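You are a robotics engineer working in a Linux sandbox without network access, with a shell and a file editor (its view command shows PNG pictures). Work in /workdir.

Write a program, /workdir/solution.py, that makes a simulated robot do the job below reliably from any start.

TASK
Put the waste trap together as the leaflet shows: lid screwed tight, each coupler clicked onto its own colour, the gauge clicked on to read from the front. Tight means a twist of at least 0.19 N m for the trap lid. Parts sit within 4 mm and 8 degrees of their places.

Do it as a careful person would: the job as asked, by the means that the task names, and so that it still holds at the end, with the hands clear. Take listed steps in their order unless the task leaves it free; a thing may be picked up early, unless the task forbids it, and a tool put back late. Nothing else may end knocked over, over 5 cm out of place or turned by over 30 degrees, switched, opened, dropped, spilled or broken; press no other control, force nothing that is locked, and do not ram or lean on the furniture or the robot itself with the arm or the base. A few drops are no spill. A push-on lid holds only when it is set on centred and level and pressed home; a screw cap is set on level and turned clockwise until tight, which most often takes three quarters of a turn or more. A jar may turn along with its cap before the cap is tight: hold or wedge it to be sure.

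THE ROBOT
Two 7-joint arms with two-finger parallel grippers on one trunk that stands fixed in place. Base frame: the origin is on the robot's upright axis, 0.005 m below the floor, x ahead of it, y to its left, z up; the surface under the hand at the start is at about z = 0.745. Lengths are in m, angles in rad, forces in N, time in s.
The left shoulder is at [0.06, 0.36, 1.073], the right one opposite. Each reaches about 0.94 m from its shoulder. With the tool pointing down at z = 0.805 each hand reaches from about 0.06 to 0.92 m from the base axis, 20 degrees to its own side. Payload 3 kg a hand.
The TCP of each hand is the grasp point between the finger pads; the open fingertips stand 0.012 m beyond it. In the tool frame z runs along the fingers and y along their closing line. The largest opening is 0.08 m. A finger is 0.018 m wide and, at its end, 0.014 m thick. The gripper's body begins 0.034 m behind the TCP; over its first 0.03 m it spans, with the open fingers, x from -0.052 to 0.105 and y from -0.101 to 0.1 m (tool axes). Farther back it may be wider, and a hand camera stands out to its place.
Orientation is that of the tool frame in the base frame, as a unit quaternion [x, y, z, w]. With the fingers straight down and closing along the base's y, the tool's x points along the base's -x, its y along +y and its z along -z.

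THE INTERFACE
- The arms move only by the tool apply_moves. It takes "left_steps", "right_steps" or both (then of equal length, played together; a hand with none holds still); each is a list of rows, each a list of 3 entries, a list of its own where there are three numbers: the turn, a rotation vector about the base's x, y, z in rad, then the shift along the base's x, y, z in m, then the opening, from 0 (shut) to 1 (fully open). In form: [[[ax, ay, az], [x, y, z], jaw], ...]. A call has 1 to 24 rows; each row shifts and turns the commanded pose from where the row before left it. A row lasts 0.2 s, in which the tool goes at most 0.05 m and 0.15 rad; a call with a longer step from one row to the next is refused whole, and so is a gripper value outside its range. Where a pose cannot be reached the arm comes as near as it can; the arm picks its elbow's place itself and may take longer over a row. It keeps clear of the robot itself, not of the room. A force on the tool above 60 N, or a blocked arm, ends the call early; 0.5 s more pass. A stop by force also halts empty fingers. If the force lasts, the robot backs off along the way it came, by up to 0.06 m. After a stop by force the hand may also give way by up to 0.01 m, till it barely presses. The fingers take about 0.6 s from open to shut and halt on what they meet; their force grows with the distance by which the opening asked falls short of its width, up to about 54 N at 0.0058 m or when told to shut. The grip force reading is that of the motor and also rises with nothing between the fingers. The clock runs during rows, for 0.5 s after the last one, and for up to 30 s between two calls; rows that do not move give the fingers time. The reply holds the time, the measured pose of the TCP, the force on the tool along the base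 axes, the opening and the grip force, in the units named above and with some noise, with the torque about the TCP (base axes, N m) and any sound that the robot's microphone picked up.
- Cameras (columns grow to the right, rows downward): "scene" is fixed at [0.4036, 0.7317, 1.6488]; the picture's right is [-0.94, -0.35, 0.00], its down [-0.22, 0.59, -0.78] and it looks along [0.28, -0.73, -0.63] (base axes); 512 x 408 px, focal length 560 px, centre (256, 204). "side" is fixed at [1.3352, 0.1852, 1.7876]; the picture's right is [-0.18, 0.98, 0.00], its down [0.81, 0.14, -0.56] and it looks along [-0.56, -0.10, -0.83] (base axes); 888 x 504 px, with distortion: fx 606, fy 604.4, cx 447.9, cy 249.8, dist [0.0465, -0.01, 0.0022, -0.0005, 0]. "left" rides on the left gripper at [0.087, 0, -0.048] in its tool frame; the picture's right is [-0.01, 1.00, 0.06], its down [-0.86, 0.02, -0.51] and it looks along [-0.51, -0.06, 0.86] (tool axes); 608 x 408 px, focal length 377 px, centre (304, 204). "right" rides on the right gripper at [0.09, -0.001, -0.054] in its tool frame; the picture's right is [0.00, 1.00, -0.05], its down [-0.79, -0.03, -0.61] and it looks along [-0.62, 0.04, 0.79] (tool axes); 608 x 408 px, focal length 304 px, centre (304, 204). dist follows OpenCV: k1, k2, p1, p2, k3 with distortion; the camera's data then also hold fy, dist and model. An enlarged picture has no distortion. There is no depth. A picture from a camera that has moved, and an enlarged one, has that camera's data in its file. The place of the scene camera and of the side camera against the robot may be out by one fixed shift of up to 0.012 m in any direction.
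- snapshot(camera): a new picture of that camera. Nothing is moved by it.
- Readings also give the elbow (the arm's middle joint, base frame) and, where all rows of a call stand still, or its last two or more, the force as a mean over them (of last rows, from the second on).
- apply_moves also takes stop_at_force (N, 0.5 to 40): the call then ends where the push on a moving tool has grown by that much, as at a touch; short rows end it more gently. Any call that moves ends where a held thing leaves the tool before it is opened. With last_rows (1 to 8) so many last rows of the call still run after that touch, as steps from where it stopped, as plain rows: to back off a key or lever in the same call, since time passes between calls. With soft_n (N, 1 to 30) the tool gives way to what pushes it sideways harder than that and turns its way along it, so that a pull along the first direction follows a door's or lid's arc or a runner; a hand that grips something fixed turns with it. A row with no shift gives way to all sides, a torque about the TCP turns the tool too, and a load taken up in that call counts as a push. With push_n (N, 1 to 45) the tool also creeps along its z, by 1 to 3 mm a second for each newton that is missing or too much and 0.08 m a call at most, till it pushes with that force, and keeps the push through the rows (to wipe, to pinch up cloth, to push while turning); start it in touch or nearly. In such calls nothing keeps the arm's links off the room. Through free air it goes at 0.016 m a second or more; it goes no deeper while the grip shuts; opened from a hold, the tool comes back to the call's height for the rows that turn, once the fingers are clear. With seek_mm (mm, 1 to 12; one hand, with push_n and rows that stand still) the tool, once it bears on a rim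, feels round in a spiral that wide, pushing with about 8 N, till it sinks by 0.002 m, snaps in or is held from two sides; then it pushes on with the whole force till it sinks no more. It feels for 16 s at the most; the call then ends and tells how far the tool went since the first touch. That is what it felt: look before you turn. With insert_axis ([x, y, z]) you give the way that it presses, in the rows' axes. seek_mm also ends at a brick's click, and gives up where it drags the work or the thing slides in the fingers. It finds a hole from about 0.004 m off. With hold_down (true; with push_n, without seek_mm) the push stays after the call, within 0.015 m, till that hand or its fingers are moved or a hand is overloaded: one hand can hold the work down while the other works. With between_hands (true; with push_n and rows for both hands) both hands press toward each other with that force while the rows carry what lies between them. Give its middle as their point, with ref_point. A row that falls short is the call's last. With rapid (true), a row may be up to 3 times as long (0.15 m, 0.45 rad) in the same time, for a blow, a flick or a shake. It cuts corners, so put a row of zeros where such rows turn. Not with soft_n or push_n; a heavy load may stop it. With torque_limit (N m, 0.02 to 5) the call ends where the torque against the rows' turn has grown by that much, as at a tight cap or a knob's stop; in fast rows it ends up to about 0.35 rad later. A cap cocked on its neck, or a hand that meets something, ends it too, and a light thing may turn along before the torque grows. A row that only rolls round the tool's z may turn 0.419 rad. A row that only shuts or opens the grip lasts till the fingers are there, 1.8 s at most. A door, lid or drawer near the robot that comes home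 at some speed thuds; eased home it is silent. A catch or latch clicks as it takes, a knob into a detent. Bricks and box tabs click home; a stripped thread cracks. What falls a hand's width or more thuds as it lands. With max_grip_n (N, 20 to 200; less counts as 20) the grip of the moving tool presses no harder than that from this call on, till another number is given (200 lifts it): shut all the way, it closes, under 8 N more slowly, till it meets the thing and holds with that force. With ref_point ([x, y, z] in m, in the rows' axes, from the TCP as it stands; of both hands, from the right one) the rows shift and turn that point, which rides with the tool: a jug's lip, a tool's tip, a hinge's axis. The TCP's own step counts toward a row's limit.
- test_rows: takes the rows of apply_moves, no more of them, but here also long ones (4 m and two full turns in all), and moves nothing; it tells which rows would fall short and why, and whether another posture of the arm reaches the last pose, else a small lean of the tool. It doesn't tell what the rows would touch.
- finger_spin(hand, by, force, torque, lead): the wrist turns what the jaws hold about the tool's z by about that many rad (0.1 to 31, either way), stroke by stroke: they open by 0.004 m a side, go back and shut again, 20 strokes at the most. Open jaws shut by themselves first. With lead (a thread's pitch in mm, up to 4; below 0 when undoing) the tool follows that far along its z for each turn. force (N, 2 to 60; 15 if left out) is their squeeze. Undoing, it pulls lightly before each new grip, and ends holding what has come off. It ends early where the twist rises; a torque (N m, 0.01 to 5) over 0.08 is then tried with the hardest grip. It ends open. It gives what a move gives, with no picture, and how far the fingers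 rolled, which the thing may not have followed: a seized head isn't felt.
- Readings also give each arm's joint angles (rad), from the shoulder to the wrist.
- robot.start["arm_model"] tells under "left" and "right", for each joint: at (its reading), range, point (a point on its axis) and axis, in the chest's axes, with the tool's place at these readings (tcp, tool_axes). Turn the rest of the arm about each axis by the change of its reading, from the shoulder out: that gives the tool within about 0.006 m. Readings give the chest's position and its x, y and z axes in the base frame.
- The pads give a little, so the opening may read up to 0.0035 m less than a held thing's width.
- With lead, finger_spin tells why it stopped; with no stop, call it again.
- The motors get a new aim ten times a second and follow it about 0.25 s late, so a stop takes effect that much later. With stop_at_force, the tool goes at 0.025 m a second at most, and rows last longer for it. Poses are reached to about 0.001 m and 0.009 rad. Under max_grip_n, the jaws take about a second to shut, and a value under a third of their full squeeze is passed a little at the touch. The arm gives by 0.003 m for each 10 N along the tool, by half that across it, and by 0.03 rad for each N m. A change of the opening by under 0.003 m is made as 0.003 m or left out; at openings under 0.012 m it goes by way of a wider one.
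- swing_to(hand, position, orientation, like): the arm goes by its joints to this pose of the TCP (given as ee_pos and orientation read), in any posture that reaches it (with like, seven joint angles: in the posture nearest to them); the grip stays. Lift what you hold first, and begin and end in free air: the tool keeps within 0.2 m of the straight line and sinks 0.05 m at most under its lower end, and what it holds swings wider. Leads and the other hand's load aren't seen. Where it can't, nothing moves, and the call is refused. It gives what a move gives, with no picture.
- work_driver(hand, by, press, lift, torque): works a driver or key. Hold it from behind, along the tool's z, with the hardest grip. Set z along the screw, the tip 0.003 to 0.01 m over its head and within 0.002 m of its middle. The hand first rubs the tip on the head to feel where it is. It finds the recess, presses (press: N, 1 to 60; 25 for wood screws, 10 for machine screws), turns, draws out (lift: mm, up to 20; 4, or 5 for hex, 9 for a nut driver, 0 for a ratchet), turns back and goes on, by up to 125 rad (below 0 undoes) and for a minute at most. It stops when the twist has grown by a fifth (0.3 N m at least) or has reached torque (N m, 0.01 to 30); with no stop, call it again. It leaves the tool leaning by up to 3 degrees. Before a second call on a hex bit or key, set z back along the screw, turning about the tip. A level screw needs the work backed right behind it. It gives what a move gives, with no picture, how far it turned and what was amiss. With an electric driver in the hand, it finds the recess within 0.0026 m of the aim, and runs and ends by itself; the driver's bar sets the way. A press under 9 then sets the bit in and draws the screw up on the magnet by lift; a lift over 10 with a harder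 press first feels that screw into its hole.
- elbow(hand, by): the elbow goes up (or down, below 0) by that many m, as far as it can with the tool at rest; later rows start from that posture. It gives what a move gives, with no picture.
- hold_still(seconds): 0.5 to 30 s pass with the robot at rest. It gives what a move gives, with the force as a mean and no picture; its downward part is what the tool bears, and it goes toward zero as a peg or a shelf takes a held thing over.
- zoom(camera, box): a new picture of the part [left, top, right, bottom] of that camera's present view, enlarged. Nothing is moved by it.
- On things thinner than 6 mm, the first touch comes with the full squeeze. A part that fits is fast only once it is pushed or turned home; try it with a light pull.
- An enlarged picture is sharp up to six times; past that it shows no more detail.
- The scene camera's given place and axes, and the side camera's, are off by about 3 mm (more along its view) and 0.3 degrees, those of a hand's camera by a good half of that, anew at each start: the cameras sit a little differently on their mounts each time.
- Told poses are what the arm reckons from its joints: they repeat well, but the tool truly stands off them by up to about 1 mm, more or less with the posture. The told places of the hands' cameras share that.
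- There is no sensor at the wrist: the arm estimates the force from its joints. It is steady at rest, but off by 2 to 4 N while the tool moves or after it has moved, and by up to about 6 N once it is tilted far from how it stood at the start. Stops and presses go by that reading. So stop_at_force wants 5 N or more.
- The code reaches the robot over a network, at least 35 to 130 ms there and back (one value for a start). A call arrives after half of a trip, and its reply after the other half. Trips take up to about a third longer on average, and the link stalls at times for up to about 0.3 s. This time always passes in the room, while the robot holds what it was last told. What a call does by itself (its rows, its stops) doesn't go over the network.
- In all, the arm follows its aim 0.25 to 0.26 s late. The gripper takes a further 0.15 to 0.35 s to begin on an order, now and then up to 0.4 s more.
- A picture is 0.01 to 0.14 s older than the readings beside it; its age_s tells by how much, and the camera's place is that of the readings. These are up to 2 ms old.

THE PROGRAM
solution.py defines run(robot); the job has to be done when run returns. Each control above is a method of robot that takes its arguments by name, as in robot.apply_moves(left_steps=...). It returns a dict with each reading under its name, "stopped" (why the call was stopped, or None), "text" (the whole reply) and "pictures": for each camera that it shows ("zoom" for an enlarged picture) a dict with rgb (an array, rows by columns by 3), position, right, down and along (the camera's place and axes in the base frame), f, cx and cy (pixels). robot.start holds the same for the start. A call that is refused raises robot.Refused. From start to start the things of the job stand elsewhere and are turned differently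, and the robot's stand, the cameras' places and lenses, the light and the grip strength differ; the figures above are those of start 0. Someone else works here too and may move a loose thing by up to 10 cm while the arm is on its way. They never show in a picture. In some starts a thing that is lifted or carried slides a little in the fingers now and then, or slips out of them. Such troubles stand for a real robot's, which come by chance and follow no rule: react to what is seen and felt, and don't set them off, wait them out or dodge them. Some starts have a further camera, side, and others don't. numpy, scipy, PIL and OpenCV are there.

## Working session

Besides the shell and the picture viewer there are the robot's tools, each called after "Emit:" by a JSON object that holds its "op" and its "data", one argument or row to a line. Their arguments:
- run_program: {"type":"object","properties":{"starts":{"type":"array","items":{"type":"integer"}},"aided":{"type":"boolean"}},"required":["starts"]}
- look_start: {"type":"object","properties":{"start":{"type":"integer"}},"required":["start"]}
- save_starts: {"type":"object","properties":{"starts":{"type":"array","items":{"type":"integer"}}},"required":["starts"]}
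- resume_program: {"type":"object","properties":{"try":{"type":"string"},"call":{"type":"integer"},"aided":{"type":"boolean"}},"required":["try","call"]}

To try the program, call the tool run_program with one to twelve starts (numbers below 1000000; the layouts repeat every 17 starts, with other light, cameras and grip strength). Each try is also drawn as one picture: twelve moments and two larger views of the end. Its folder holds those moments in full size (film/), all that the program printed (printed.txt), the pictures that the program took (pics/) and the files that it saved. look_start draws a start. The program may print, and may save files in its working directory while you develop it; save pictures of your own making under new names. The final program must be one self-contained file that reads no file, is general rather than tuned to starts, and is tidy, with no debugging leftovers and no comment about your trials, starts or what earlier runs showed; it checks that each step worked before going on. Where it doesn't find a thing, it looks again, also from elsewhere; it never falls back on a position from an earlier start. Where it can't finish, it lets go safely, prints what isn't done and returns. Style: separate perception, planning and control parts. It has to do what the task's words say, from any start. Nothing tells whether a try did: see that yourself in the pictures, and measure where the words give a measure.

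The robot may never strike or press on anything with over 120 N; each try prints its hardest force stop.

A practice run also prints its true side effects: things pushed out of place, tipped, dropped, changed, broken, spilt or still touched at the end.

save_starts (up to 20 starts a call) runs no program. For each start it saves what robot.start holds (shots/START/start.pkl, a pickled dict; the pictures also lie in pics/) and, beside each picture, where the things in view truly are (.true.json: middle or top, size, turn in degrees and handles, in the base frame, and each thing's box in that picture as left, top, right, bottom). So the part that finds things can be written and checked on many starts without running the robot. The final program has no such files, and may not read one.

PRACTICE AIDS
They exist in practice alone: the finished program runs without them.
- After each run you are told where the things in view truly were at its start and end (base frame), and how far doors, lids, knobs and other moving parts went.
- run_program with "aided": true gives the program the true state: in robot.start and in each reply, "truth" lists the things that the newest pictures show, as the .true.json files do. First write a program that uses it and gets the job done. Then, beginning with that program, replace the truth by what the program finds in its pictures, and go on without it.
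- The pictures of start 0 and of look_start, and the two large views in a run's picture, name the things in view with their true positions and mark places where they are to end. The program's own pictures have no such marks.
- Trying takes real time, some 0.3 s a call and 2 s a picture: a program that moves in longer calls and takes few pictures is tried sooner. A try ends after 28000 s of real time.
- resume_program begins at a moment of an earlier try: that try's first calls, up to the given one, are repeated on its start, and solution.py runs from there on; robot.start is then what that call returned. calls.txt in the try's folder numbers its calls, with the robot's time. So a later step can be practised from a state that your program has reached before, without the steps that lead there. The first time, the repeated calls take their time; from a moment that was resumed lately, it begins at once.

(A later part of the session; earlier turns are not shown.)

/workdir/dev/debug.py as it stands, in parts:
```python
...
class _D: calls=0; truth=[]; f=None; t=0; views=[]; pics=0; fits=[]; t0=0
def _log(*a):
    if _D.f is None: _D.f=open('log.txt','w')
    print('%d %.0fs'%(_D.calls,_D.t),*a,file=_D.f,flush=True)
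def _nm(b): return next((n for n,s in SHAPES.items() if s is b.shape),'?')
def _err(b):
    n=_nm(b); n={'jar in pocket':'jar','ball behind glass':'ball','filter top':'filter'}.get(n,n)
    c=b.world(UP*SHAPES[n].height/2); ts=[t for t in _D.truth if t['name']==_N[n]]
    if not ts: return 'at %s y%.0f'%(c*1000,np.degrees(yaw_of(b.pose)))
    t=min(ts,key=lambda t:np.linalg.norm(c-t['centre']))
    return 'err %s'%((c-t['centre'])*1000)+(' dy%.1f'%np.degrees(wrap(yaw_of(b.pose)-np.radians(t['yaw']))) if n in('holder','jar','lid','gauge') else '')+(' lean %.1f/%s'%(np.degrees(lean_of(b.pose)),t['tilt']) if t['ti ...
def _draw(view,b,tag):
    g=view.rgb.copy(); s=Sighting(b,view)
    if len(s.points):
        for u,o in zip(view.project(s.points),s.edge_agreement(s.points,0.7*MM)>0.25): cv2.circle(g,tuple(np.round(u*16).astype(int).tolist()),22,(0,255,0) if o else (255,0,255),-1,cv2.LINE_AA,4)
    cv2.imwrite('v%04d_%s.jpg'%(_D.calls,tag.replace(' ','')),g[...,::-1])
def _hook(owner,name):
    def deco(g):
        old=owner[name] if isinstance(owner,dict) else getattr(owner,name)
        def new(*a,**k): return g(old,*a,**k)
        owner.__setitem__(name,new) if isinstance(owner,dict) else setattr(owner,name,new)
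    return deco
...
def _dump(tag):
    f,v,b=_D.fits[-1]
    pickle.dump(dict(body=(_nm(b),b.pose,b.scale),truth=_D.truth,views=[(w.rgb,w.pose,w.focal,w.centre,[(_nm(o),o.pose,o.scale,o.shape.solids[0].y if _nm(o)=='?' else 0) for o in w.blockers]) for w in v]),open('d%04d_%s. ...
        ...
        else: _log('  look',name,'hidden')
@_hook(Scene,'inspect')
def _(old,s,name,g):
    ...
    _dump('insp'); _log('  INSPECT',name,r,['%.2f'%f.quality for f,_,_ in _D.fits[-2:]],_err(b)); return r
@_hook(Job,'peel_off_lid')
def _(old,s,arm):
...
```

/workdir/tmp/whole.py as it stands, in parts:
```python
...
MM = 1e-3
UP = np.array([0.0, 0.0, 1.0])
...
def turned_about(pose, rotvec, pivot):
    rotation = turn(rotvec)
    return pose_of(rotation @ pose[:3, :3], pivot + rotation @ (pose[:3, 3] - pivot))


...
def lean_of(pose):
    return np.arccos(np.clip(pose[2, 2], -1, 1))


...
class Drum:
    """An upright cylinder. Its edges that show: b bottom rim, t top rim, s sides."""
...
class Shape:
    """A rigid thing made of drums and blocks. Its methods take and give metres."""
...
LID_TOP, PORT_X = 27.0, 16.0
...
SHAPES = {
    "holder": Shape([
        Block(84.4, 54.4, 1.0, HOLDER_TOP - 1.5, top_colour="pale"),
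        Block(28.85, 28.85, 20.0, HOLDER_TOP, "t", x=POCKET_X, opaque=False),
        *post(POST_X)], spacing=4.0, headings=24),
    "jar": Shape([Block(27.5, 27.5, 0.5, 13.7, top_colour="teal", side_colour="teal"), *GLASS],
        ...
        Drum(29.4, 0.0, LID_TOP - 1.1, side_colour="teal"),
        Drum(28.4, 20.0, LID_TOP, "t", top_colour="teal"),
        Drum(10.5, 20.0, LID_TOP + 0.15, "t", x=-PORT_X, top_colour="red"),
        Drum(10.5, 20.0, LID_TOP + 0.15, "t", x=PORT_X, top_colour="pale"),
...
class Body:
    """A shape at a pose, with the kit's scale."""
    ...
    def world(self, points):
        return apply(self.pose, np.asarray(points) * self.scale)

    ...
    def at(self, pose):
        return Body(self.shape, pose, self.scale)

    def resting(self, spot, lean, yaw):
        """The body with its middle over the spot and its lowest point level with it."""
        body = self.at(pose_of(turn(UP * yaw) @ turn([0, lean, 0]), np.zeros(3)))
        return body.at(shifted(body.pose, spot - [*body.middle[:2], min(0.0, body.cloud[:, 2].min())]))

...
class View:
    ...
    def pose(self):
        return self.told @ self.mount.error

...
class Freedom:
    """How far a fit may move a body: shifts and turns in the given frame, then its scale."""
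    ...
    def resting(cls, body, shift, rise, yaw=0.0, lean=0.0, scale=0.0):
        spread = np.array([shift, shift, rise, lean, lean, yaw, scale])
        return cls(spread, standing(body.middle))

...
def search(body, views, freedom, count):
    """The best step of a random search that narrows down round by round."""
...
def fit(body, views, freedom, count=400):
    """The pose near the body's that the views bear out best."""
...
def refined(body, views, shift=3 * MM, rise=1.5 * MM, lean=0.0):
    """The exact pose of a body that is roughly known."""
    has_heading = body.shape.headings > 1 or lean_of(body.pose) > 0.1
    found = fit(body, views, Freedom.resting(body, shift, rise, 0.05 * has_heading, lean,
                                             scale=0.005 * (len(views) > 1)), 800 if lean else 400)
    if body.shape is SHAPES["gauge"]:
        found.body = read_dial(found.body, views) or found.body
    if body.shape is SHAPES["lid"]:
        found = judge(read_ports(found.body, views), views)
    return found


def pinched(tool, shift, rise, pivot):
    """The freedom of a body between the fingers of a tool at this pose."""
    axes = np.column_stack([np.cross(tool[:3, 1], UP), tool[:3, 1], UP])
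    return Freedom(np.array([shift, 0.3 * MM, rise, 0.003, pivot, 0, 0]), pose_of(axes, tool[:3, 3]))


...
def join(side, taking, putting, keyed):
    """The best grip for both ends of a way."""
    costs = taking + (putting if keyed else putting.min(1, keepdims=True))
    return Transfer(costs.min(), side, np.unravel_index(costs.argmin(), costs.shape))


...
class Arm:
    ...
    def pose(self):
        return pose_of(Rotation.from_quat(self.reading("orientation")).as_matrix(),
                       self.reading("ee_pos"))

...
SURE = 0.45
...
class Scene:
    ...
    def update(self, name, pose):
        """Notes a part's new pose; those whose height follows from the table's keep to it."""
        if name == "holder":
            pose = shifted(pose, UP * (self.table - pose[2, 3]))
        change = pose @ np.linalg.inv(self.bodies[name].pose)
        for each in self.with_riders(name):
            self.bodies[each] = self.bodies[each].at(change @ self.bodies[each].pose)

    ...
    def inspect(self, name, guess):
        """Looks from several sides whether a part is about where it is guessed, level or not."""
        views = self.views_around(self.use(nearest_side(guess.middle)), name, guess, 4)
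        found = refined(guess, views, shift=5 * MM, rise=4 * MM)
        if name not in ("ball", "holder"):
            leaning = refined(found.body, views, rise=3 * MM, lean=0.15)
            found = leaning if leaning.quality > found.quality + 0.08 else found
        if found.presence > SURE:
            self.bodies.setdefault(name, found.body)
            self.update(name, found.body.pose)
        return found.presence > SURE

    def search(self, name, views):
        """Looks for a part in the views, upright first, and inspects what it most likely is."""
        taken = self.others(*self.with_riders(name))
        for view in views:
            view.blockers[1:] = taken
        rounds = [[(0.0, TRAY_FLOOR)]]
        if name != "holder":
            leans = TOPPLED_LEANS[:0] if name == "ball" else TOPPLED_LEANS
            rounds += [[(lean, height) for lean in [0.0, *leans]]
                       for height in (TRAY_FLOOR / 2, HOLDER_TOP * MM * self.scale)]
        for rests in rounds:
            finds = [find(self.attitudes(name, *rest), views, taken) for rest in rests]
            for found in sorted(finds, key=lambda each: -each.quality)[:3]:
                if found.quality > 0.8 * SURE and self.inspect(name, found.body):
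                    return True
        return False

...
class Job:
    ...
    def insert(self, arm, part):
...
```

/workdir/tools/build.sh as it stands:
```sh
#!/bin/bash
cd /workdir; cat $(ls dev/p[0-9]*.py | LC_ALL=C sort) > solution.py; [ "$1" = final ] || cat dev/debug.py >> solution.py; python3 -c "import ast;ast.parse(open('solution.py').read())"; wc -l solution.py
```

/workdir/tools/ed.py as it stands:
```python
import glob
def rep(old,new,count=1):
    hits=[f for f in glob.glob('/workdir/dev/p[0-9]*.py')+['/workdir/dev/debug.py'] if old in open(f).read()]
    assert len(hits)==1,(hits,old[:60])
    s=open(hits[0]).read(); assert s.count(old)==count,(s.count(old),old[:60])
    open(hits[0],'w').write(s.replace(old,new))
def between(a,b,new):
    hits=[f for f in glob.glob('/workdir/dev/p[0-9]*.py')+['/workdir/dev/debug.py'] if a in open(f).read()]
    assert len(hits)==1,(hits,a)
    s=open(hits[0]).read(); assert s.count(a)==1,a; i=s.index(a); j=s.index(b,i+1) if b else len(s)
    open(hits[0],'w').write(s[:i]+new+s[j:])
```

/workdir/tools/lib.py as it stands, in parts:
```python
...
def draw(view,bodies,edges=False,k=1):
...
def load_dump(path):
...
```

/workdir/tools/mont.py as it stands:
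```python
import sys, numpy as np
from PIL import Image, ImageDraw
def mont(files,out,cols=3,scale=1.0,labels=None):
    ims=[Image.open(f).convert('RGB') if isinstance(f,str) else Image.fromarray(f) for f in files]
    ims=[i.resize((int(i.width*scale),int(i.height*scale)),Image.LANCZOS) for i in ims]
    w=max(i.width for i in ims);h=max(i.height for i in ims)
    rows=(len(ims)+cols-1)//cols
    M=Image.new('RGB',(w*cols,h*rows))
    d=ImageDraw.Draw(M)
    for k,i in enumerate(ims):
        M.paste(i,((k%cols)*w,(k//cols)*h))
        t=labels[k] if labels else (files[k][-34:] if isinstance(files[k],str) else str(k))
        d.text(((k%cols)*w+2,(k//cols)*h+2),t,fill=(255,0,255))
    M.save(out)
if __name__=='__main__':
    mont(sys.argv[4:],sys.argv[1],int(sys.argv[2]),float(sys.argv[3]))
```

Emit:
{"op": "run_program", "data": {
  "starts": [200,201,202,203,206,210,243,244],
  "aided": true
}}

```text
start 200: the program ran to its end; ended at 696 s after 352 calls; force stops 0; side effects: trap basket was dropped, not set down; picture: runs/037_start200/film.png
truly, at the start (base frame, m): waste trap holder middle [0.821, -0.006, 0.779], turned -80.0 degrees; waste jar middle [0.813, 0.342, 0.8], turned -86.0 degrees; float ball middle [0.69, 0.235, 0.767], turned -89.0 degrees; strainer basket middle [0.816, 0.238, 0.773], turned -89.0 degrees; pleated filter middle [0.688, 0.339, 0.77], turned -89.0 degrees; trap lid middle [0.829, -0.201, 0.766], turned -92.0 degrees; hose coupler middle [0.709, -0.186, 0.763], turned -92.0 degrees; hose coupler middle [0.706, -0.243, 0.763], turned -92.0 degrees; vacuum gauge middle [0.81, -0.299, 0.763], turned -92.0 degrees; jar tray middle [0.752, 0.288, 0.748], turned -89.0 degrees; fittings tray middle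 [0.769, -0.246, 0.748], turned -92.0 degrees
truly, at the end (base frame, m): waste trap holder middle [0.821, -0.006, 0.779], turned -80.0 degrees; waste jar middle [0.823, 0.348, 0.8], turned -78.0 degrees; float ball middle [0.729, 0.272, 0.763], turned -88.0 degrees; strainer basket middle [0.816, 0.266, 0.773], turned -89.0 degrees; pleated filter middle [0.689, 0.338, 0.77], turned -89.0 degrees; trap lid middle [0.829, -0.201, 0.766], turned -92.0 degrees; hose coupler middle [0.648, 0.01, 0.759], turned -49.0 degrees; hose coupler middle [0.706, -0.243, 0.763], turned -92.0 degrees; vacuum gauge middle [0.678, -0.179, 0.763], turned -150.0 degrees
Not done: jar, ball, basket, filter, lid, red coupler, white coupler, gauge.

start 201: the program ran to its end; ended at 810 s after 325 calls; force stops 0; side effects: trap gauge was dropped, not set down; picture: runs/037_start201/film.png
truly, at the start (base frame, m): waste trap holder middle [0.833, -0.186, 0.782], turned -78.0 degrees; waste jar middle [0.896, 0.117, 0.8], turned -98.0 degrees; float ball middle [0.751, 0.037, 0.771], turned -101.0 degrees; strainer basket middle [0.875, 0.013, 0.776], turned -101.0 degrees; pleated filter middle [0.771, 0.141, 0.774], turned -101.0 degrees; trap lid middle [0.798, -0.384, 0.769], turned -98.0 degrees; hose coupler middle [0.679, -0.356, 0.767], turned -98.0 degrees; hose coupler middle [0.671, -0.414, 0.767], turned -98.0 degrees; vacuum gauge middle [0.769, -0.482, 0.767], turned -98.0 degrees; fittings tray middle [0.733, -0.423, 0.754], turned -98.0 degrees
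truly, at the end (base frame, m): waste trap holder middle [0.833, -0.186, 0.782], turned -78.0 degrees; waste jar middle [1.0, 0.108, 0.78], turned -94.0 degrees; float ball middle [0.876, 0.408, 0.762], turned 85.0 degrees; strainer basket middle [0.879, 0.033, 0.776], turned -99.0 degrees; pleated filter middle [0.698, -0.061, 0.77], turned 5.0 degrees; trap lid middle [0.795, -0.378, 0.769], turned -98.0 degrees; hose coupler middle [0.679, -0.356, 0.767], turned -98.0 degrees; hose coupler middle [0.671, -0.414, 0.767], turned -98.0 degrees; vacuum gauge middle [0.779, -0.451, 0.767], turned -99.0 degrees; fittings tray middle [0.733, -0.423, 0.754], turned -98.0 degrees
Not done: jar, ball, basket, filter, lid, red coupler, white coupler, gauge.

start 202: the program ran to its end; ended at 525 s after 276 calls; force stops 0; side effects: trap basket was dropped, not set down; picture: runs/037_start202/film.png
truly, at the start (base frame, m): waste trap holder middle [0.748, 0.267, 0.772], turned -44.0 degrees; waste jar middle [0.705, 0.597, 0.791], turned -75.0 degrees; float ball middle [0.599, 0.47, 0.761], turned -78.0 degrees; strainer basket middle [0.725, 0.496, 0.766], turned -78.0 degrees; pleated filter middle [0.578, 0.571, 0.764], turned -78.0 degrees; trap lid middle [0.811, 0.057, 0.759], turned -78.0 degrees; hose coupler middle [0.688, 0.041, 0.757], turned -78.0 degrees; hose coupler middle [0.699, -0.014, 0.757], turned -78.0 degrees; vacuum gauge middle [0.816, -0.043, 0.757], turned -78.0 degrees; fittings tray middle [0.762, -0.001, 0.743], turned -78.0 degrees; jar tray middle [0.652, 0.533, 0.743], turned -78.0 degrees
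truly, at the end (base frame, m): waste trap holder middle [0.748, 0.267, 0.772], turned -44.0 degrees; waste jar middle [0.708, 0.552, 0.791], turned -76.0 degrees; float ball middle [0.564, 0.434, 0.756], turned -21.0 degrees; strainer basket middle [0.726, 0.495, 0.766], turned -78.0 degrees; pleated filter middle [0.579, 0.572, 0.764], turned -80.0 degrees; trap lid middle [0.635, 0.361, 0.755], turned -5.0 degrees; hose coupler middle [0.688, 0.041, 0.757], turned -78.0 degrees; hose coupler middle [0.727, 0.025, 0.757], turned -76.0 degrees; vacuum gauge middle [0.816, -0.043, 0.757], turned -78.0 degrees; jar tray middle [0.652, 0.533, 0.743], turned -78.0 degrees
Not done: jar, ball, basket, filter, lid, red coupler, white coupler, gauge.

start 203: the program ran to its end; ended at 613 s after 294 calls; force stops 0; side effects: trap gauge was dropped, not set down; picture: runs/037_start203/film.png
truly, at the start (base frame, m): waste trap holder middle [0.818, 0.142, 0.767], turned -65.0 degrees; waste jar middle [0.746, 0.464, 0.786], turned -74.0 degrees; float ball middle [0.653, 0.333, 0.757], turned -77.0 degrees; strainer basket middle [0.77, 0.361, 0.762], turned -77.0 degrees; pleated filter middle [0.629, 0.436, 0.759], turned -77.0 degrees; trap lid middle [0.877, -0.058, 0.755], turned -85.0 degrees; hose coupler middle [0.76, -0.059, 0.752], turned -85.0 degrees; hose coupler middle [0.765, -0.116, 0.752], turned -85.0 degrees; vacuum gauge middle [0.872, -0.16, 0.752], turned -85.0 degrees; fittings tray middle [0.825, -0.111, 0.739], turned -85.0 degrees; jar tray middle [0.699, 0.399, 0.739], turned -77.0 degrees
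truly, at the end (base frame, m): waste trap holder middle [0.818, 0.142, 0.767], turned -65.0 degrees; waste jar middle [0.694, 0.044, 0.782], turned 150.0 degrees; float ball middle [0.653, 0.333, 0.757], turned -78.0 degrees; strainer basket middle [0.765, 0.39, 0.762], turned -78.0 degrees; pleated filter middle [0.629, 0.436, 0.759], turned -77.0 degrees; trap lid middle [0.875, -0.065, 0.755], turned -85.0 degrees; hose coupler middle [0.76, -0.059, 0.752], turned -85.0 degrees; hose coupler middle [0.766, -0.117, 0.752], turned -85.0 degrees; vacuum gauge middle [0.867, -0.128, 0.752], turned -85.0 degrees; jar tray middle [0.699, 0.399, 0.739], turned -77.0 degrees
Not done: jar, ball, basket, filter, lid, red coupler, white coupler, gauge.

start 206: the program ran to its end; ended at 464 s after 231 calls; force stops 0; side effects: trap lid was dropped, not set down; picture: runs/037_start206/film.png
truly, at the start (base frame, m): waste trap holder middle [0.777, 0.228, 0.768], turned -87.0 degrees; waste jar middle [0.768, 0.51, 0.787], turned -79.0 degrees; float ball middle [0.655, 0.388, 0.758], turned -82.0 degrees; strainer basket middle [0.783, 0.406, 0.763], turned -82.0 degrees; pleated filter middle [0.64, 0.492, 0.76], turned -82.0 degrees; trap lid middle [0.84, -0.018, 0.756], turned -82.0 degrees; hose coupler middle [0.716, -0.025, 0.754], turned -82.0 degrees; hose coupler middle [0.723, -0.081, 0.754], turned -82.0 degrees; vacuum gauge middle [0.839, -0.119, 0.754], turned -82.0 degrees; fittings tray middle [0.787, -0.073, 0.741], turned -82.0 degrees; jar tray middle [0.712, 0.449, 0.741], turned -82.0 degrees; blue plug middle [0.903, -0.291, 0.741], turned 90.0 degrees; yellow plug middle [0.925, -0.272, 0.741], turned 91.0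 degrees; blue plug middle [0.906, -0.317, 0.741], turned 90.0 degrees; red plug middle [0.948, -0.253, 0.741], turned -66.0 degrees
truly, at the end (base frame, m): waste trap holder middle [0.777, 0.228, 0.768], turned -87.0 degrees; waste jar middle [0.768, 0.51, 0.787], turned -79.0 degrees; float ball middle [0.655, 0.388, 0.758], turned -82.0 degrees; strainer basket middle [0.784, 0.407, 0.763], turned -82.0 degrees; pleated filter middle [0.64, 0.492, 0.76], turned -82.0 degrees; trap lid middle [0.835, 0.017, 0.756], turned -82.0 degrees; hose coupler middle [0.667, 0.108, 0.75], turned -8.0 degrees; hose coupler middle [0.723, -0.081, 0.754], turned -82.0 degrees; vacuum gauge middle [0.892, -0.087, 0.754], turned -37.0 degrees; jar tray middle [0.712, 0.449, 0.741], turned -82.0 degrees
Not done: jar, ball, basket, filter, lid, red coupler, white coupler, gauge.

start 210: the program ran to its end; ended at 799 s after 410 calls; force stops 0; side effects: trap filter was dropped, not set down; picture: runs/037_start210/film.png
truly, at the start (base frame, m): waste trap holder middle [0.763, 0.157, 0.777], turned -86.0 degrees; waste jar middle [0.73, 0.476, 0.797], turned -76.0 degrees; float ball middle [0.623, 0.35, 0.764], turned -79.0 degrees; strainer basket middle [0.749, 0.374, 0.77], turned -79.0 degrees; pleated filter middle [0.604, 0.453, 0.768], turned -79.0 degrees; trap lid middle [0.814, -0.043, 0.763], turned -79.0 degrees; hose coupler middle [0.691, -0.056, 0.76], turned -79.0 degrees; hose coupler middle [0.701, -0.112, 0.76], turned -79.0 degrees; vacuum gauge middle [0.817, -0.143, 0.76], turned -79.0 degrees; fittings tray middle [0.764, -0.1, 0.746], turned -79.0 degrees; jar tray middle [0.676, 0.413, 0.746], turned -79.0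 degrees
truly, at the end (base frame, m): waste trap holder middle [0.763, 0.157, 0.777], turned -86.0 degrees; waste jar middle [0.73, 0.476, 0.797], turned -76.0 degrees; float ball middle [0.624, 0.35, 0.764], turned -78.0 degrees; strainer basket middle [0.751, 0.373, 0.77], turned -79.0 degrees; pleated filter middle [0.633, 0.436, 0.768], turned -79.0 degrees; trap lid middle [0.641, 0.044, 0.759], turned -157.0 degrees; hose coupler middle [0.682, -0.139, 0.76], turned 75.0 degrees; hose coupler middle [0.608, 0.236, 0.756], turned -125.0 degrees; vacuum gauge middle [0.817, -0.144, 0.76], turned -80.0 degrees; jar tray middle [0.676, 0.413, 0.746], turned -79.0 degrees
Not done: jar, ball, basket, filter, lid, red coupler, white coupler, gauge.

start 243: the program ran to its end; ended at 421 s after 238 calls; force stops 0; side effects: trap jar was dropped, not set down; picture: runs/037_start243/film.png
truly, at the start (base frame, m): waste trap holder middle [0.804, 0.064, 0.768], turned -90.0 degrees; waste jar middle [0.793, 0.35, 0.788], turned -85.0 degrees; float ball middle [0.673, 0.239, 0.755], turned -88.0 degrees; strainer basket middle [0.796, 0.243, 0.761], turned -88.0 degrees; pleated filter middle [0.669, 0.346, 0.758], turned -88.0 degrees; trap lid middle [0.8, -0.199, 0.754], turned -90.0 degrees; hose coupler middle [0.681, -0.19, 0.751], turned -90.0 degrees; hose coupler middle [0.681, -0.248, 0.751], turned -90.0 degrees; vacuum gauge middle [0.786, -0.301, 0.751], turned -90.0 degrees; jar tray middle [0.733, 0.294, 0.736], turned -88.0 degrees; fittings tray middle [0.743, -0.248, 0.736], turned -90.0 degrees
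truly, at the end (base frame, m): waste trap holder middle [0.804, 0.064, 0.768], turned -90.0 degrees; waste jar middle [0.793, 0.304, 0.788], turned -85.0 degrees; float ball middle [0.649, 0.253, 0.75], turned 39.0 degrees; strainer basket middle [0.796, 0.242, 0.761], turned -88.0 degrees; pleated filter middle [0.669, 0.346, 0.758], turned -88.0 degrees; trap lid middle [0.643, -0.001, 0.75], turned -149.0 degrees; hose coupler middle [0.681, -0.19, 0.751], turned -90.0 degrees; hose coupler middle [0.681, -0.247, 0.751], turned -87.0 degrees; vacuum gauge middle [0.787, -0.257, 0.751], turned -90.0 degrees
Not done: jar, ball, basket, filter, lid, red coupler, white coupler, gauge.

start 244: the program ran to its end; ended at 467 s after 253 calls; force stops 0; side effects: trap float was dropped, not set down; picture: runs/037_start244/film.png
truly, at the start (base frame, m): waste trap holder middle [0.763, 0.157, 0.777], turned -86.0 degrees; waste jar middle [0.73, 0.476, 0.797], turned -76.0 degrees; float ball middle [0.624, 0.35, 0.764], turned -79.0 degrees; strainer basket middle [0.749, 0.374, 0.77], turned -79.0 degrees; pleated filter middle [0.604, 0.452, 0.768], turned -79.0 degrees; trap lid middle [0.814, -0.043, 0.763], turned -79.0 degrees; hose coupler middle [0.691, -0.056, 0.76], turned -79.0 degrees; hose coupler middle [0.701, -0.112, 0.76], turned -79.0 degrees; vacuum gauge middle [0.817, -0.143, 0.76], turned -79.0 degrees; jar tray middle [0.677, 0.413, 0.746], turned -79.0 degrees; fittings tray middle [0.764, -0.1, 0.746], turned -79.0 degrees; blue plug middle [0.899, -0.318, 0.747], turned 97.0 degrees
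truly, at the end (base frame, m): waste trap holder middle [0.763, 0.157, 0.777], turned -86.0 degrees; waste jar middle [0.731, 0.469, 0.797], turned -76.0 degrees; float ball middle [0.688, 0.406, 0.759], turned -61.0 degrees; strainer basket middle [0.749, 0.374, 0.77], turned -79.0 degrees; pleated filter middle [0.644, 0.486, 0.768], turned -73.0 degrees; trap lid middle [0.814, -0.043, 0.763], turned -79.0 degrees; hose coupler middle [0.727, -0.046, 0.76], turned -79.0 degrees; hose coupler middle [0.712, -0.018, 0.76], turned -166.0 degrees; vacuum gauge middle [0.817, -0.142, 0.76], turned -79.0 degrees; jar tray middle [0.677, 0.413, 0.746], turned -79.0 degrees
Not done: jar, ball, basket, filter, lid, red coupler, white coupler, gauge.
```

```bash
cd /workdir; for d in runs/037_*; do echo "== $d"; grep -E "RESULT|TROUBLE|Traceback|INSPECT.*False" $d/log.txt | cut -c1-120; done; grep -h "  load" runs/037_*/log.txt | cut -c1-130
```

```text
== runs/037_start200
59 129s   INSPECT red coupler False ['0.32', '0.38'] err [ 1.  -1.6  1.7] lean 9.7/90
106 240s   INSPECT red coupler False ['0.28', '0.27'] err [-6.8 -0.2  6.2] lean 23.0/90
188 414s RESULT red coupler  88 88 90 0 OK
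212 453s RESULT ball  0 OK
275 566s RESULT gauge  50 0 OK
301 610s RESULT basket  0 OK
327 658s RESULT jar  0 OK
351 692s RESULT filter  0 OK
== runs/037_start201
69 153s RESULT lid  0 OK
104 207s RESULT basket  0 OK
167 345s RESULT filter  90 0 OK
194 391s   INSPECT jar False ['0.00', '0.00'] err [-14.3   0.1   6.9] dy-92.3 lean 106.0/100
194 391s   INSPECT jar False ['0.00', '0.00'] err [-4.8 -1.2 -1.6] dy87.8 lean 88.0/100
207 467s   INSPECT jar False ['0.15', '0.28'] err [-53.9  16.9  17.5] dy-75.6 lean 52.5/100
207 467s   INSPECT jar False ['0.00', '0.00'] err [-4.6 -4.6 -1.6] dy72.6 lean 88.0/100
215 508s   INSPECT jar False ['0.19', '0.26'] err [-79.9  -0.3  32.6] dy-67.5 lean 57.4/100
229 558s   INSPECT jar False ['0.00', '0.00'] err [-13.2  -1.4   6.9] dy-89.0 lean 106.0/100
229 558s   INSPECT jar False ['0.00', '0.00'] err [-6.4 -4.3 -1.6] dy87.0 lean 88.0/100
234 565s   INSPECT jar False ['0.25', '0.30'] err [-59.3  -3.1  24.8] dy-68.9 lean 45.8/100
250 645s   INSPECT jar False ['0.24', '0.29'] err [-59.   -4.8  23.1] dy-68.3 lean 48.0/100
258 656s   INSPECT jar False ['0.18', '0.25'] err [-78.8  -0.8  13.6] dy-47.2 lean 79.1/100
258 656s   INSPECT jar False ['0.00', '0.00'] err [-25.   -2.4   6.9] dy-82.8 lean 106.0/100
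266 698s   INSPECT jar False ['0.16', '0.21'] err [-83.9 -11.6  17.1] dy-58.6 lean 80.0/100
266 698s TROUBLE the jar is not to be found
266 698s RESULT jar  FAIL the jar is not to be found
299 756s RESULT ball  0 OK
324 802s RESULT gauge  0 OK
== runs/037_start202
73 162s RESULT basket  0 OK
98 201s RESULT jar  0 OK
122 234s RESULT ball  0 OK
146 270s RESULT filter  0 OK
163 297s   INSPECT white coupler False ['0.00', '0.00'] err [310.5 230.3  -2.9] lean 54.0/0
211 411s RESULT white coupler  88 0 OK
275 520s RESULT lid  8 0 OK
== runs/037_start203
61 133s RESULT ball  0 OK
95 191s RESULT lid  0 OK
121 234s RESULT basket  0 OK
145 274s   INSPECT jar False ['0.02', '0.03'] err [ 44.9 123.1   2.9] dy53.4 lean 3.9/15
154 309s   INSPECT jar False ['0.01', '0.02'] err [ 36.1 109.   -3.3] dy49.5 lean 8.6/15
163 347s   INSPECT jar False ['0.02', '0.02'] err [ 30.2 129.   16.5] dy50.7 lean 11.9/15
172 365s   INSPECT jar False ['0.04', '0.04'] err [ 19.7 124.2  22.7] dy141.8 lean 16.4/15
181 383s   INSPECT jar False ['0.02', '0.02'] err [ 35.1 132.8  19. ] dy138.4 lean 54.2/15
234 498s RESULT jar  14 0 OK
268 560s RESULT gauge  0 OK
293 609s RESULT white coupler  0 OK
== runs/037_start206
61 137s RESULT ball  0 OK
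87 188s RESULT lid  0 OK
111 230s RESULT jar  0 OK
173 361s RESULT red coupler  88 0 OK
197 400s RESULT basket  0 OK
230 456s RESULT gauge  0 OK
== runs/037_start210
59 134s   INSPECT white coupler False ['0.23', '0.25'] err [ 150.5 -362.1   -1.9] lean 9.8/0
142 309s RESULT white coupler  154 89 0 OK
182 390s TROUBLE the lid is not where it was expected
235 478s   INSPECT lid False ['0.41', '0.40'] err [1.4 0.6 8.1] dy4.8 lean 6.8/180
244 499s RESULT lid  18 T 18 0 OK
269 537s RESULT basket  0 OK
275 548s TROUBLE the red coupler is not where it was expected
311 607s   INSPECT red coupler False ['0.31', '0.40'] err [-4.9 -0.8  6.2] lean 15.8/90
360 721s RESULT red coupler  88 0 OK
385 759s RESULT filter  0 OK
409 796s RESULT ball  0 OK
== runs/037_start243
59 126s RESULT white coupler  0 OK
84 171s RESULT gauge  0 OK
110 216s RESULT jar  0 OK
185 337s RESULT lid  8 0 OK
211 375s RESULT ball  0 OK
236 416s RESULT basket  0 OK
== runs/037_start244
62 129s RESULT jar  0 OK
67 137s TROUBLE the filter is not where it was expected
104 192s RESULT filter  0 OK
131 243s RESULT gauge  0 OK
155 286s   INSPECT white coupler False ['0.13', '0.13'] err [ 110.6 -355.4    3.8] lean 0.4/90
201 391s RESULT white coupler  90 0 OK
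225 426s RESULT red coupler  0 OK
251 463s RESULT ball  0 OK
89 210s   load q0.69/0.85 red coupler 73 moved [0.4 0.3 0.4] err [ 1.1  0.9 -0.2] lean 25.2/29
134 325s   load q0.95/0.98 red coupler 62 moved [0. 0. 0.] err [ 0.2  1.8 -1.1] lean 90.4/92
172 387s   load q0.78/0.88 red coupler 68 moved [ 0.5 -0.4  0.2] err [ 1.2 -1.4 -1.1] lean 25.9/27
258 542s   load q0.89/0.97 gauge 89 moved [0. 0. 0.] err [-1.   0.5 -0.2] dy-0.9 lean 6.7/6
149 317s   load q0.95/0.96 filter 79 moved [0. 0. 0.] err [0.3 0.6 0.8] lean 22.0/22
193 380s   load q0.84/0.91 white coupler 74 moved [0. 0. 0.] err [0.4 0.6 0.3] lean 27.5/30
257 496s   load q0.63/0.93 lid 167 moved [0.6 0.4 0.2] err [-0.2  0.2 -0.7] dy0.1 lean 6.6/7
218 471s   load q0.77/0.86 jar 120 moved [0. 0. 0.] err [-0.8 -1.   0.4] dy0.0 lean 7.0/7
156 336s   load q0.85/0.79 red coupler 80 moved [0. 0. 0.] err [ 0.7  0.4 -0.7] lean 27.6/32
88 227s   load q0.66/0.78 white coupler 51 moved [-0.3 -0.  -0. ] err [ 0.3 -0.   0.1] lean 98.3/97
125 285s   load q0.88/0.93 white coupler 74 moved [0. 0. 0.] err [ 0.8 -0.8 -0.2] lean 27.5/28
216 449s   load q0.74/0.87 lid 138 moved [-0.4  0.5  0.2] err [ 1.6  0.4 10. ] dy-174.2 lean 6.8/173
343 696s   load q0.51/0.94 red coupler 73 moved [ 0.8 -0.5 -0.5] err [-0.1 -0.8  0.2] lean 27.9/30
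165 306s   load q0.95/0.97 lid 129 moved [0. 0. 0.] err [-0.3  0.9 -0.7] dy0.1 lean 6.7/7
185 366s   load q0.51/0.71 white coupler 75 moved [-0.   0.1 -0.8] err [ 0.8 -0.6  0.3] lean 26.6/27
```

```bash
cd /workdir && grep "INSPECT.*True" runs/037_*/log.txt | grep -v ball | python3 -c "
import sys,re
for l in sys.stdin:
    m=re.search(r'lean ([\d.]+)/(\d+)',l)
    if m and abs(float(m[1])-float(m[2]))>4: print(l[14:150].strip())
"; awk '$1>=150 && $1<=245' runs/037_start210/log.txt | grep -E "find|INSP|PLAN" | cut -c1-120; awk '$1>=130 && $1<=200' runs/037_start203/log.txt | grep -E "find|INSP|PLAN" | cut -c1-100 | head -12; ls runs/037_start210/v0*insp1.jpg runs/037_start203/d*search*; python3 - <<'EOF'
import sys; sys.path.insert(0,'/workdir/tools')
from lib import *
fs=[f for f in sorted(glob.glob('runs/037_start210/v0*insp1.jpg')) if 160<int(f[-14:-10])<246]
n,b,V,t,d=load_dump(sorted(glob.glob('runs/037_start203/d013*search*'))[0])
mont(fs[:4]+[v.rgb for v in V],'tmp/m.png',3,0.8)
EOF
```

```text
206/log.txt:230 456s   INSPECT gauge True ['0.46', '0.48'] err [  0.2   0.2 -14. ] dy-53.0 lean 0.0/180
210/log.txt:169 363s   INSPECT lid True ['0.26', '0.56'] err [3.1 0.2 9.5] dy-171.6 lean 18.2/162
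210/log.txt:195 413s   INSPECT lid True ['0.58', '0.59'] err [3.1 0.3 9.7] dy-172.4 lean 18.2/162
210/log.txt:244 499s   INSPECT lid True ['0.48', '0.48'] err [ 0.5  0.3 11.3] dy-9.0 lean 0.0/180
160 344s   find lid q0.37 [840.6 -97.5 763.2] lean 0
169 363s   INSPECT lid True ['0.26', '0.56'] err [3.1 0.2 9.5] dy-171.6 lean 18.2/162
178 377s PLAN lid right tilt -0.6 cost 0.6 via [ 707.3 -150. ] lean 7
195 413s   INSPECT lid True ['0.58', '0.59'] err [3.1 0.3 9.7] dy-172.4 lean 18.2/162
204 427s PLAN lid right tilt 0.5 cost 2.0 via [643.   43.9] lean 7
235 478s   INSPECT lid False ['0.41', '0.40'] err [1.4 0.6 8.1] dy4.8 lean 6.8/180
235 478s   find lid q0.63 [644.9  45.1 763.2] lean 0
244 499s   INSPECT lid True ['0.48', '0.48'] err [ 0.5  0.3 11.3] dy-9.0 lean 0.0/180
244 499s PLAN basket left tilt -0.2 cost 0.1 
137 258s   find jar q0.40 [796.3 403.6 786.8] lean 0
145 274s   INSPECT jar False ['0.02', '0.03'] err [ 44.9 123.1   2.9] dy53.4 lean 3.9/15
145 274s   find jar q0.38 [795.6 378.2 784.8] lean 0
145 274s   find jar q0.35 [804.8 404.8 790.6] lean 20
145 274s   find jar q0.31 [822.4 420.5 786. ] lean 54
145 274s   find jar q0.26 [811.9 406.3 776.3] lean 72
145 274s   find jar q0.30 [808.5 407.5 764.2] lean 88
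145 274s   find jar q0.30 [806.7 405.4 772.7] lean 106
145 274s   find jar q0.33 [787.7 402.8 789.4] lean 163
145 274s   find jar q0.32 [772.5 391.7 784.3] lean 180
154 309s   INSPECT jar False ['0.01', '0.02'] err [ 36.1 109.   -3.3] dy49.5 lean 8.6/15
154 309s   find jar q0.49 [790.3 405.6 808.3] lean 0
runs/037_start203/d0053_search2.pkl
runs/037_start203/d0087_search2.pkl
runs/037_start203/d0113_search2.pkl
runs/037_start203/d0137_search2.pkl
runs/037_start203/d0189_search4.pkl
runs/037_start203/d0260_search2.pkl
runs/037_start203/d0285_search2.pkl
runs/037_start210/v0059_insp1.jpg
runs/037_start210/v0067_insp1.jpg
runs/037_start210/v0105_insp1.jpg
runs/037_start210/v0142_insp1.jpg
runs/037_start210/v0169_insp1.jpg
runs/037_start210/v0195_insp1.jpg
runs/037_start210/v0235_insp1.jpg
runs/037_start210/v0244_insp1.jpg
runs/037_start210/v0269_insp1.jpg
runs/037_start210/v0287_insp1.jpg
runs/037_start210/v0311_insp1.jpg
runs/037_start210/v0320_insp1.jpg
runs/037_start210/v0360_insp1.jpg
runs/037_start210/v0385_insp1.jpg
runs/037_start210/v0409_insp1.jpg
```

View /workdir/tmp/m.png

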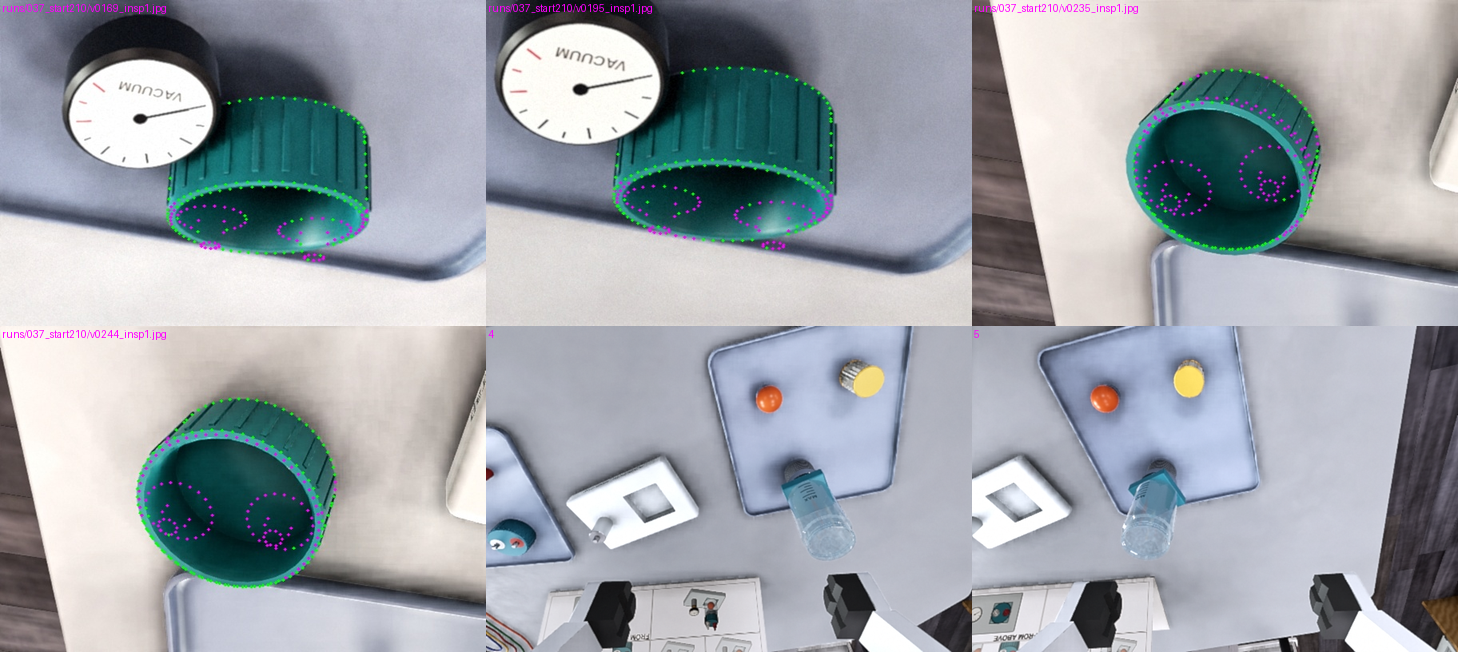

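```bash
cd /workdir && grep -h "INSPECT filter" runs/037_*/log.txt | cut -c1-100; awk '$1>=104 && $1<=135' runs/037_start201/log.txt | grep -E "find" | cut -c1-100; python3 - <<'EOF'
import sys; sys.path.insert(0,'/workdir/tools')
from lib import *
fs=[f for f in sorted(glob.glob('runs/037_start201/v0*insp*.jpg')) if 110<int(f[-14:-10])<140]
fs2=[f for f in sorted(glob.glob('runs/037_start201/v01[34]*filter.jpg'))]
mont(fs[:4]+fs2[:2]+['runs/037_start206/v0230_insp1.jpg','runs/037_start206/v0230_insp2.jpg'],'tmp/m.png',4,0.62)
EOF
```

```text
351 692s   INSPECT filter True ['0.89', '0.89'] err [-0.4  0.3  0.4]
129 278s   INSPECT filter True ['0.74', '0.87'] err [0.4 1.1 0.4] lean 90.4/90
167 345s   INSPECT filter True ['0.28', '0.92'] err [-0.  -0.3 -0.1]
146 270s   INSPECT filter True ['0.89', '0.89'] err [-0.7 -0.  -0.7]
385 759s   INSPECT filter True ['0.92', '0.92'] err [ 0.3  0.2 -0. ]
80 157s   INSPECT filter True ['0.91', '0.90'] err [-0.1  0.1 -0.4]
104 192s   INSPECT filter True ['0.92', '0.92'] err [-0.4 -0.5 -0.4]
121 234s   find filter q0.25 [738.3 161.8 774.2] lean 0
121 234s   find filter q0.25 [739.3 160.7 772.2] lean 0
121 234s   find filter q0.31 [743.8 155.2 775.7] lean 20
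121 234s   find filter q0.00 [  0.    0.  775.7] lean 54
121 234s   find filter q0.61 [754.2 144.3 772. ] lean 72
121 234s   find filter q0.85 [755.6 144.6 766.9] lean 88
121 234s   find filter q0.75 [755.9 145.1 770.6] lean 106
121 234s   find filter q0.45 [752.6 148.  775. ] lean 163
121 234s   find filter q0.38 [970.4  84.5 771.5] lean 180
```

View /workdir/tmp/m.png

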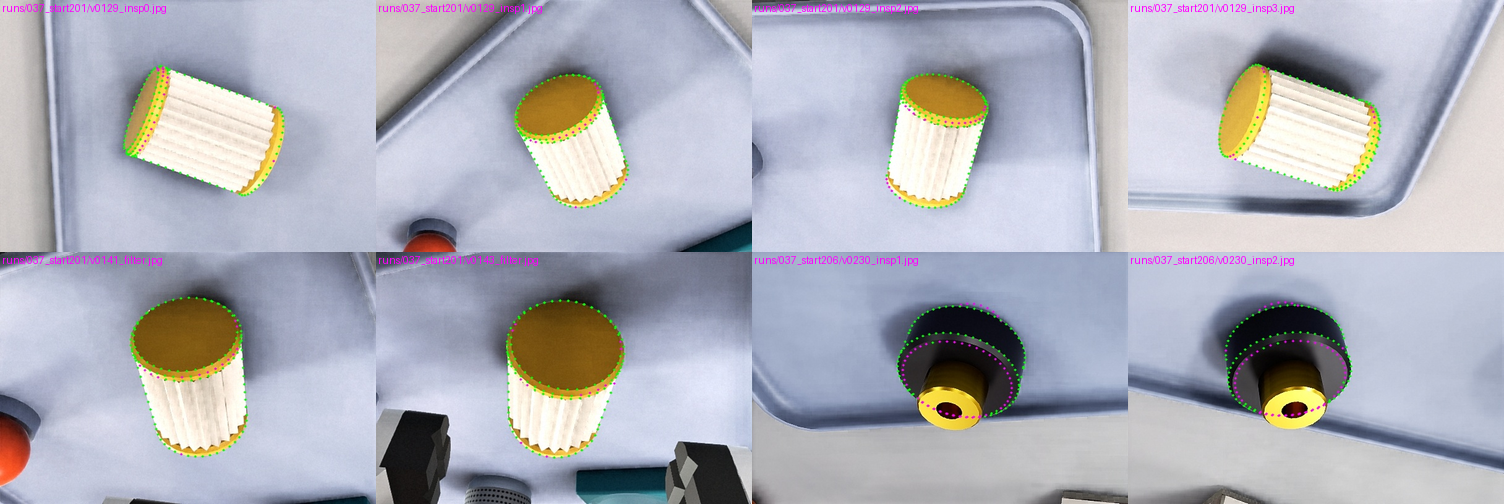

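```bash
cd /workdir && cat > tmp/e5.py <<'EOF'
import sys; sys.path.insert(0,'/workdir/tools')
from ed import *
rep('''        Drum(28.4, 20.0, LID_TOP, "t", top_colour="teal"),
''','''        Drum(25.9, 0.0, 20.0, "b"),
        Drum(28.4, 20.0, LID_TOP, "t", top_colour="teal"),
''')
rep('''def pinched(''','''def flipped(body):
    """The body turned over about the middle of its widest stretch."""
    cloud = body.shape.cloud
    waist = cloud[np.linalg.norm(cloud[:, :2], axis=1) > 0.98 * body.shape.radius, 2].mean()
    return body.at(turned_about(body.pose, np.pi * body.pose[:3, 1], body.world(UP * waist)))


def settled(guess, views):
    """The exact pose of a body that may lean, or be the other way up than guessed."""
    def better(body, margin):
        other = refined(body, views, rise=3 * MM, lean=0.15)
        return other if other.quality > found.quality + margin else found

    found = refined(guess, views, shift=5 * MM, rise=4 * MM)
    if guess.shape is not SHAPES["holder"] and not isinstance(guess.shape, Sphere):
        found = better(found.body, 0.08)
        if 0.5 * SURE < found.presence and found.quality < 1.5 * SURE:
            found = better(found.body, 0.04)
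            found = better(flipped(found.body), 0.15)
    return found


def pinched(''')
between('''        found = refined(guess, views, shift=5 * MM, rise=4 * MM)
        if name not in''','''        if found.presence > SURE:
            self.bodies.setdefault''','''        found = settled(guess, views)
''')
between("@_hook(Scene,'inspect')","@_hook(Job,'peel_off_lid')",'''@_hook(globals(),'settled')
def _(old,g,v):
    f=old(g,v); _D.fits.append((f,v,g))
    for i,w in enumerate(v): _draw(w,f.body,'insp%d'%i)
    _dump('insp'); _log('  INSPECT',_nm(g),f.presence>SURE,'%.2f'%f.quality,_err(f.body)); return f
''')
EOF
python3 tmp/e5.py; cat > tmp/u4.py <<'EOF'
import sys; sys.path.insert(0,'/workdir/tools')
from lib import *
from multiprocessing import Pool
def one(p):
    n,b,V,t,d=load_dump(p)
    if not V or t is None: return None
    f=settled(b,V); e=np.linalg.norm(f.body.middle-t['centre'])*1000; l=np.degrees(lean_of(f.body.pose))
    bad=(f.presence>SURE)!=(e<4 and (abs(l-t['tilt'])<5 or n=='ball'))
    if bad or t['tilt']>120 and n!='ball' or 0.3<f.presence<0.68: return '%s %s q%.2f p%.2f lean %.0f/%d err %.0f %s'%(p[18:33],n,f.quality,f.presence,l,t['tilt'],e,'BAD'*bool(bad))
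P=sorted(glob.glob('/workdir/runs/%s_*/d*_insp.pkl'%sys.argv[1])); print(len(P))
print('\n'.join(filter(None,Pool(2).map(one,P))))
EOF
python3 tmp/u4.py 037
```

```text
85
start200/d0059_ red coupler q0.39 p0.39 lean 10/90 err 3 
start201/d0234_ jar q0.46 p0.46 lean 138/100 err 37 BAD
start206/d0230_ gauge q0.97 p0.97 lean 180/180 err 1 
start210/d0067_ white coupler q0.74 p0.74 lean 154/153 err 1 
start210/d0169_ lid q0.57 p0.57 lean 18/162 err 10 BAD
start210/d0195_ lid q0.58 p0.58 lean 18/162 err 10 BAD
start210/d0235_ lid q0.66 p0.66 lean 180/180 err 1 
start210/d0244_ lid q0.69 p0.69 lean 180/180 err 1 
start210/d0311_ red coupler q0.39 p0.39 lean 16/90 err 7 
```

```bash
cd /workdir && cat > tmp/u5.py <<'EOF'
import sys; sys.path.insert(0,'/workdir/tools')
from lib import *
ims=[]
for p in('d0169','d0244'):
    n,b,V,t,d=load_dump('/workdir/runs/037_start210/%s_insp.pkl'%p)
    f=settled(b,V).body
    if lean_of(f.pose)<1: f=flipped(f)
    for r in (25.5,26,26.5,27,27.5):
        S=list(SHAPES['lid'].solids); S[1]=Drum(r,0,20,'b')
        g=fit(Body(Shape(S,headings=12),f.pose,f.scale),V,Freedom.resting(f,3*MM,3*MM,0.05,0.15),800); print(p,r,'%.2f %.2f'%(g.edges,g.colour))
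        if r==26.5: ims.append(draw(V[1],[g.body]))
mont(ims,'/workdir/tmp/m.png',2,1)
EOF
python3 tmp/u5.py
```

```text
d0169 25.5 0.64 0.98
d0169 26 0.73 0.98
d0169 26.5 0.82 0.98
d0169 27 0.83 0.98
d0169 27.5 0.72 0.98
d0244 25.5 0.63 0.80
d0244 26 0.70 0.80
d0244 26.5 0.85 0.79
d0244 27 0.90 0.80
d0244 27.5 0.78 0.80
```

View /workdir/tmp/m.png

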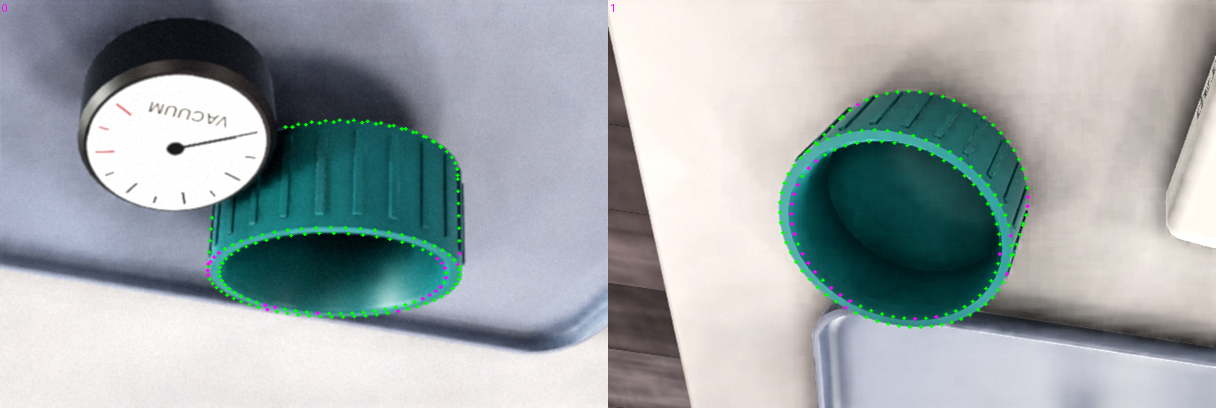

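```bash
cd /workdir && cat > tmp/e6.py <<'EOF'
import sys; sys.path.insert(0,'/workdir/tools')
from ed import *
rep('Drum(25.9, 0.0, 20.0, "b")','Drum(26.8, 0.0, 20.0, "b")')
rep('''    if body.shape is SHAPES["gauge"]:
''','''    if lean_of(body.pose) > 0.5:
        return found
    if body.shape is SHAPES["gauge"]:
''')
rep('''        if found.presence > SURE:
            self.bodies.setdefault(name, found.body)
            self.update(name, found.body.pose)
        return found.presence > SURE
''','''        if len(views) < 2 or found.presence < SURE:
            return False
        self.bodies.setdefault(name, found.body)
        self.update(name, found.body.pose)
        return True
''')
rep('sorted(finds, key=lambda each: -each.quality)[:3]','sorted(finds, key=lambda each: 0.02 * lean_of(each.body.pose) - each.quality)[:3]')
EOF
python3 tmp/e6.py; tools/build.sh
```

```text
2034 solution.py
```

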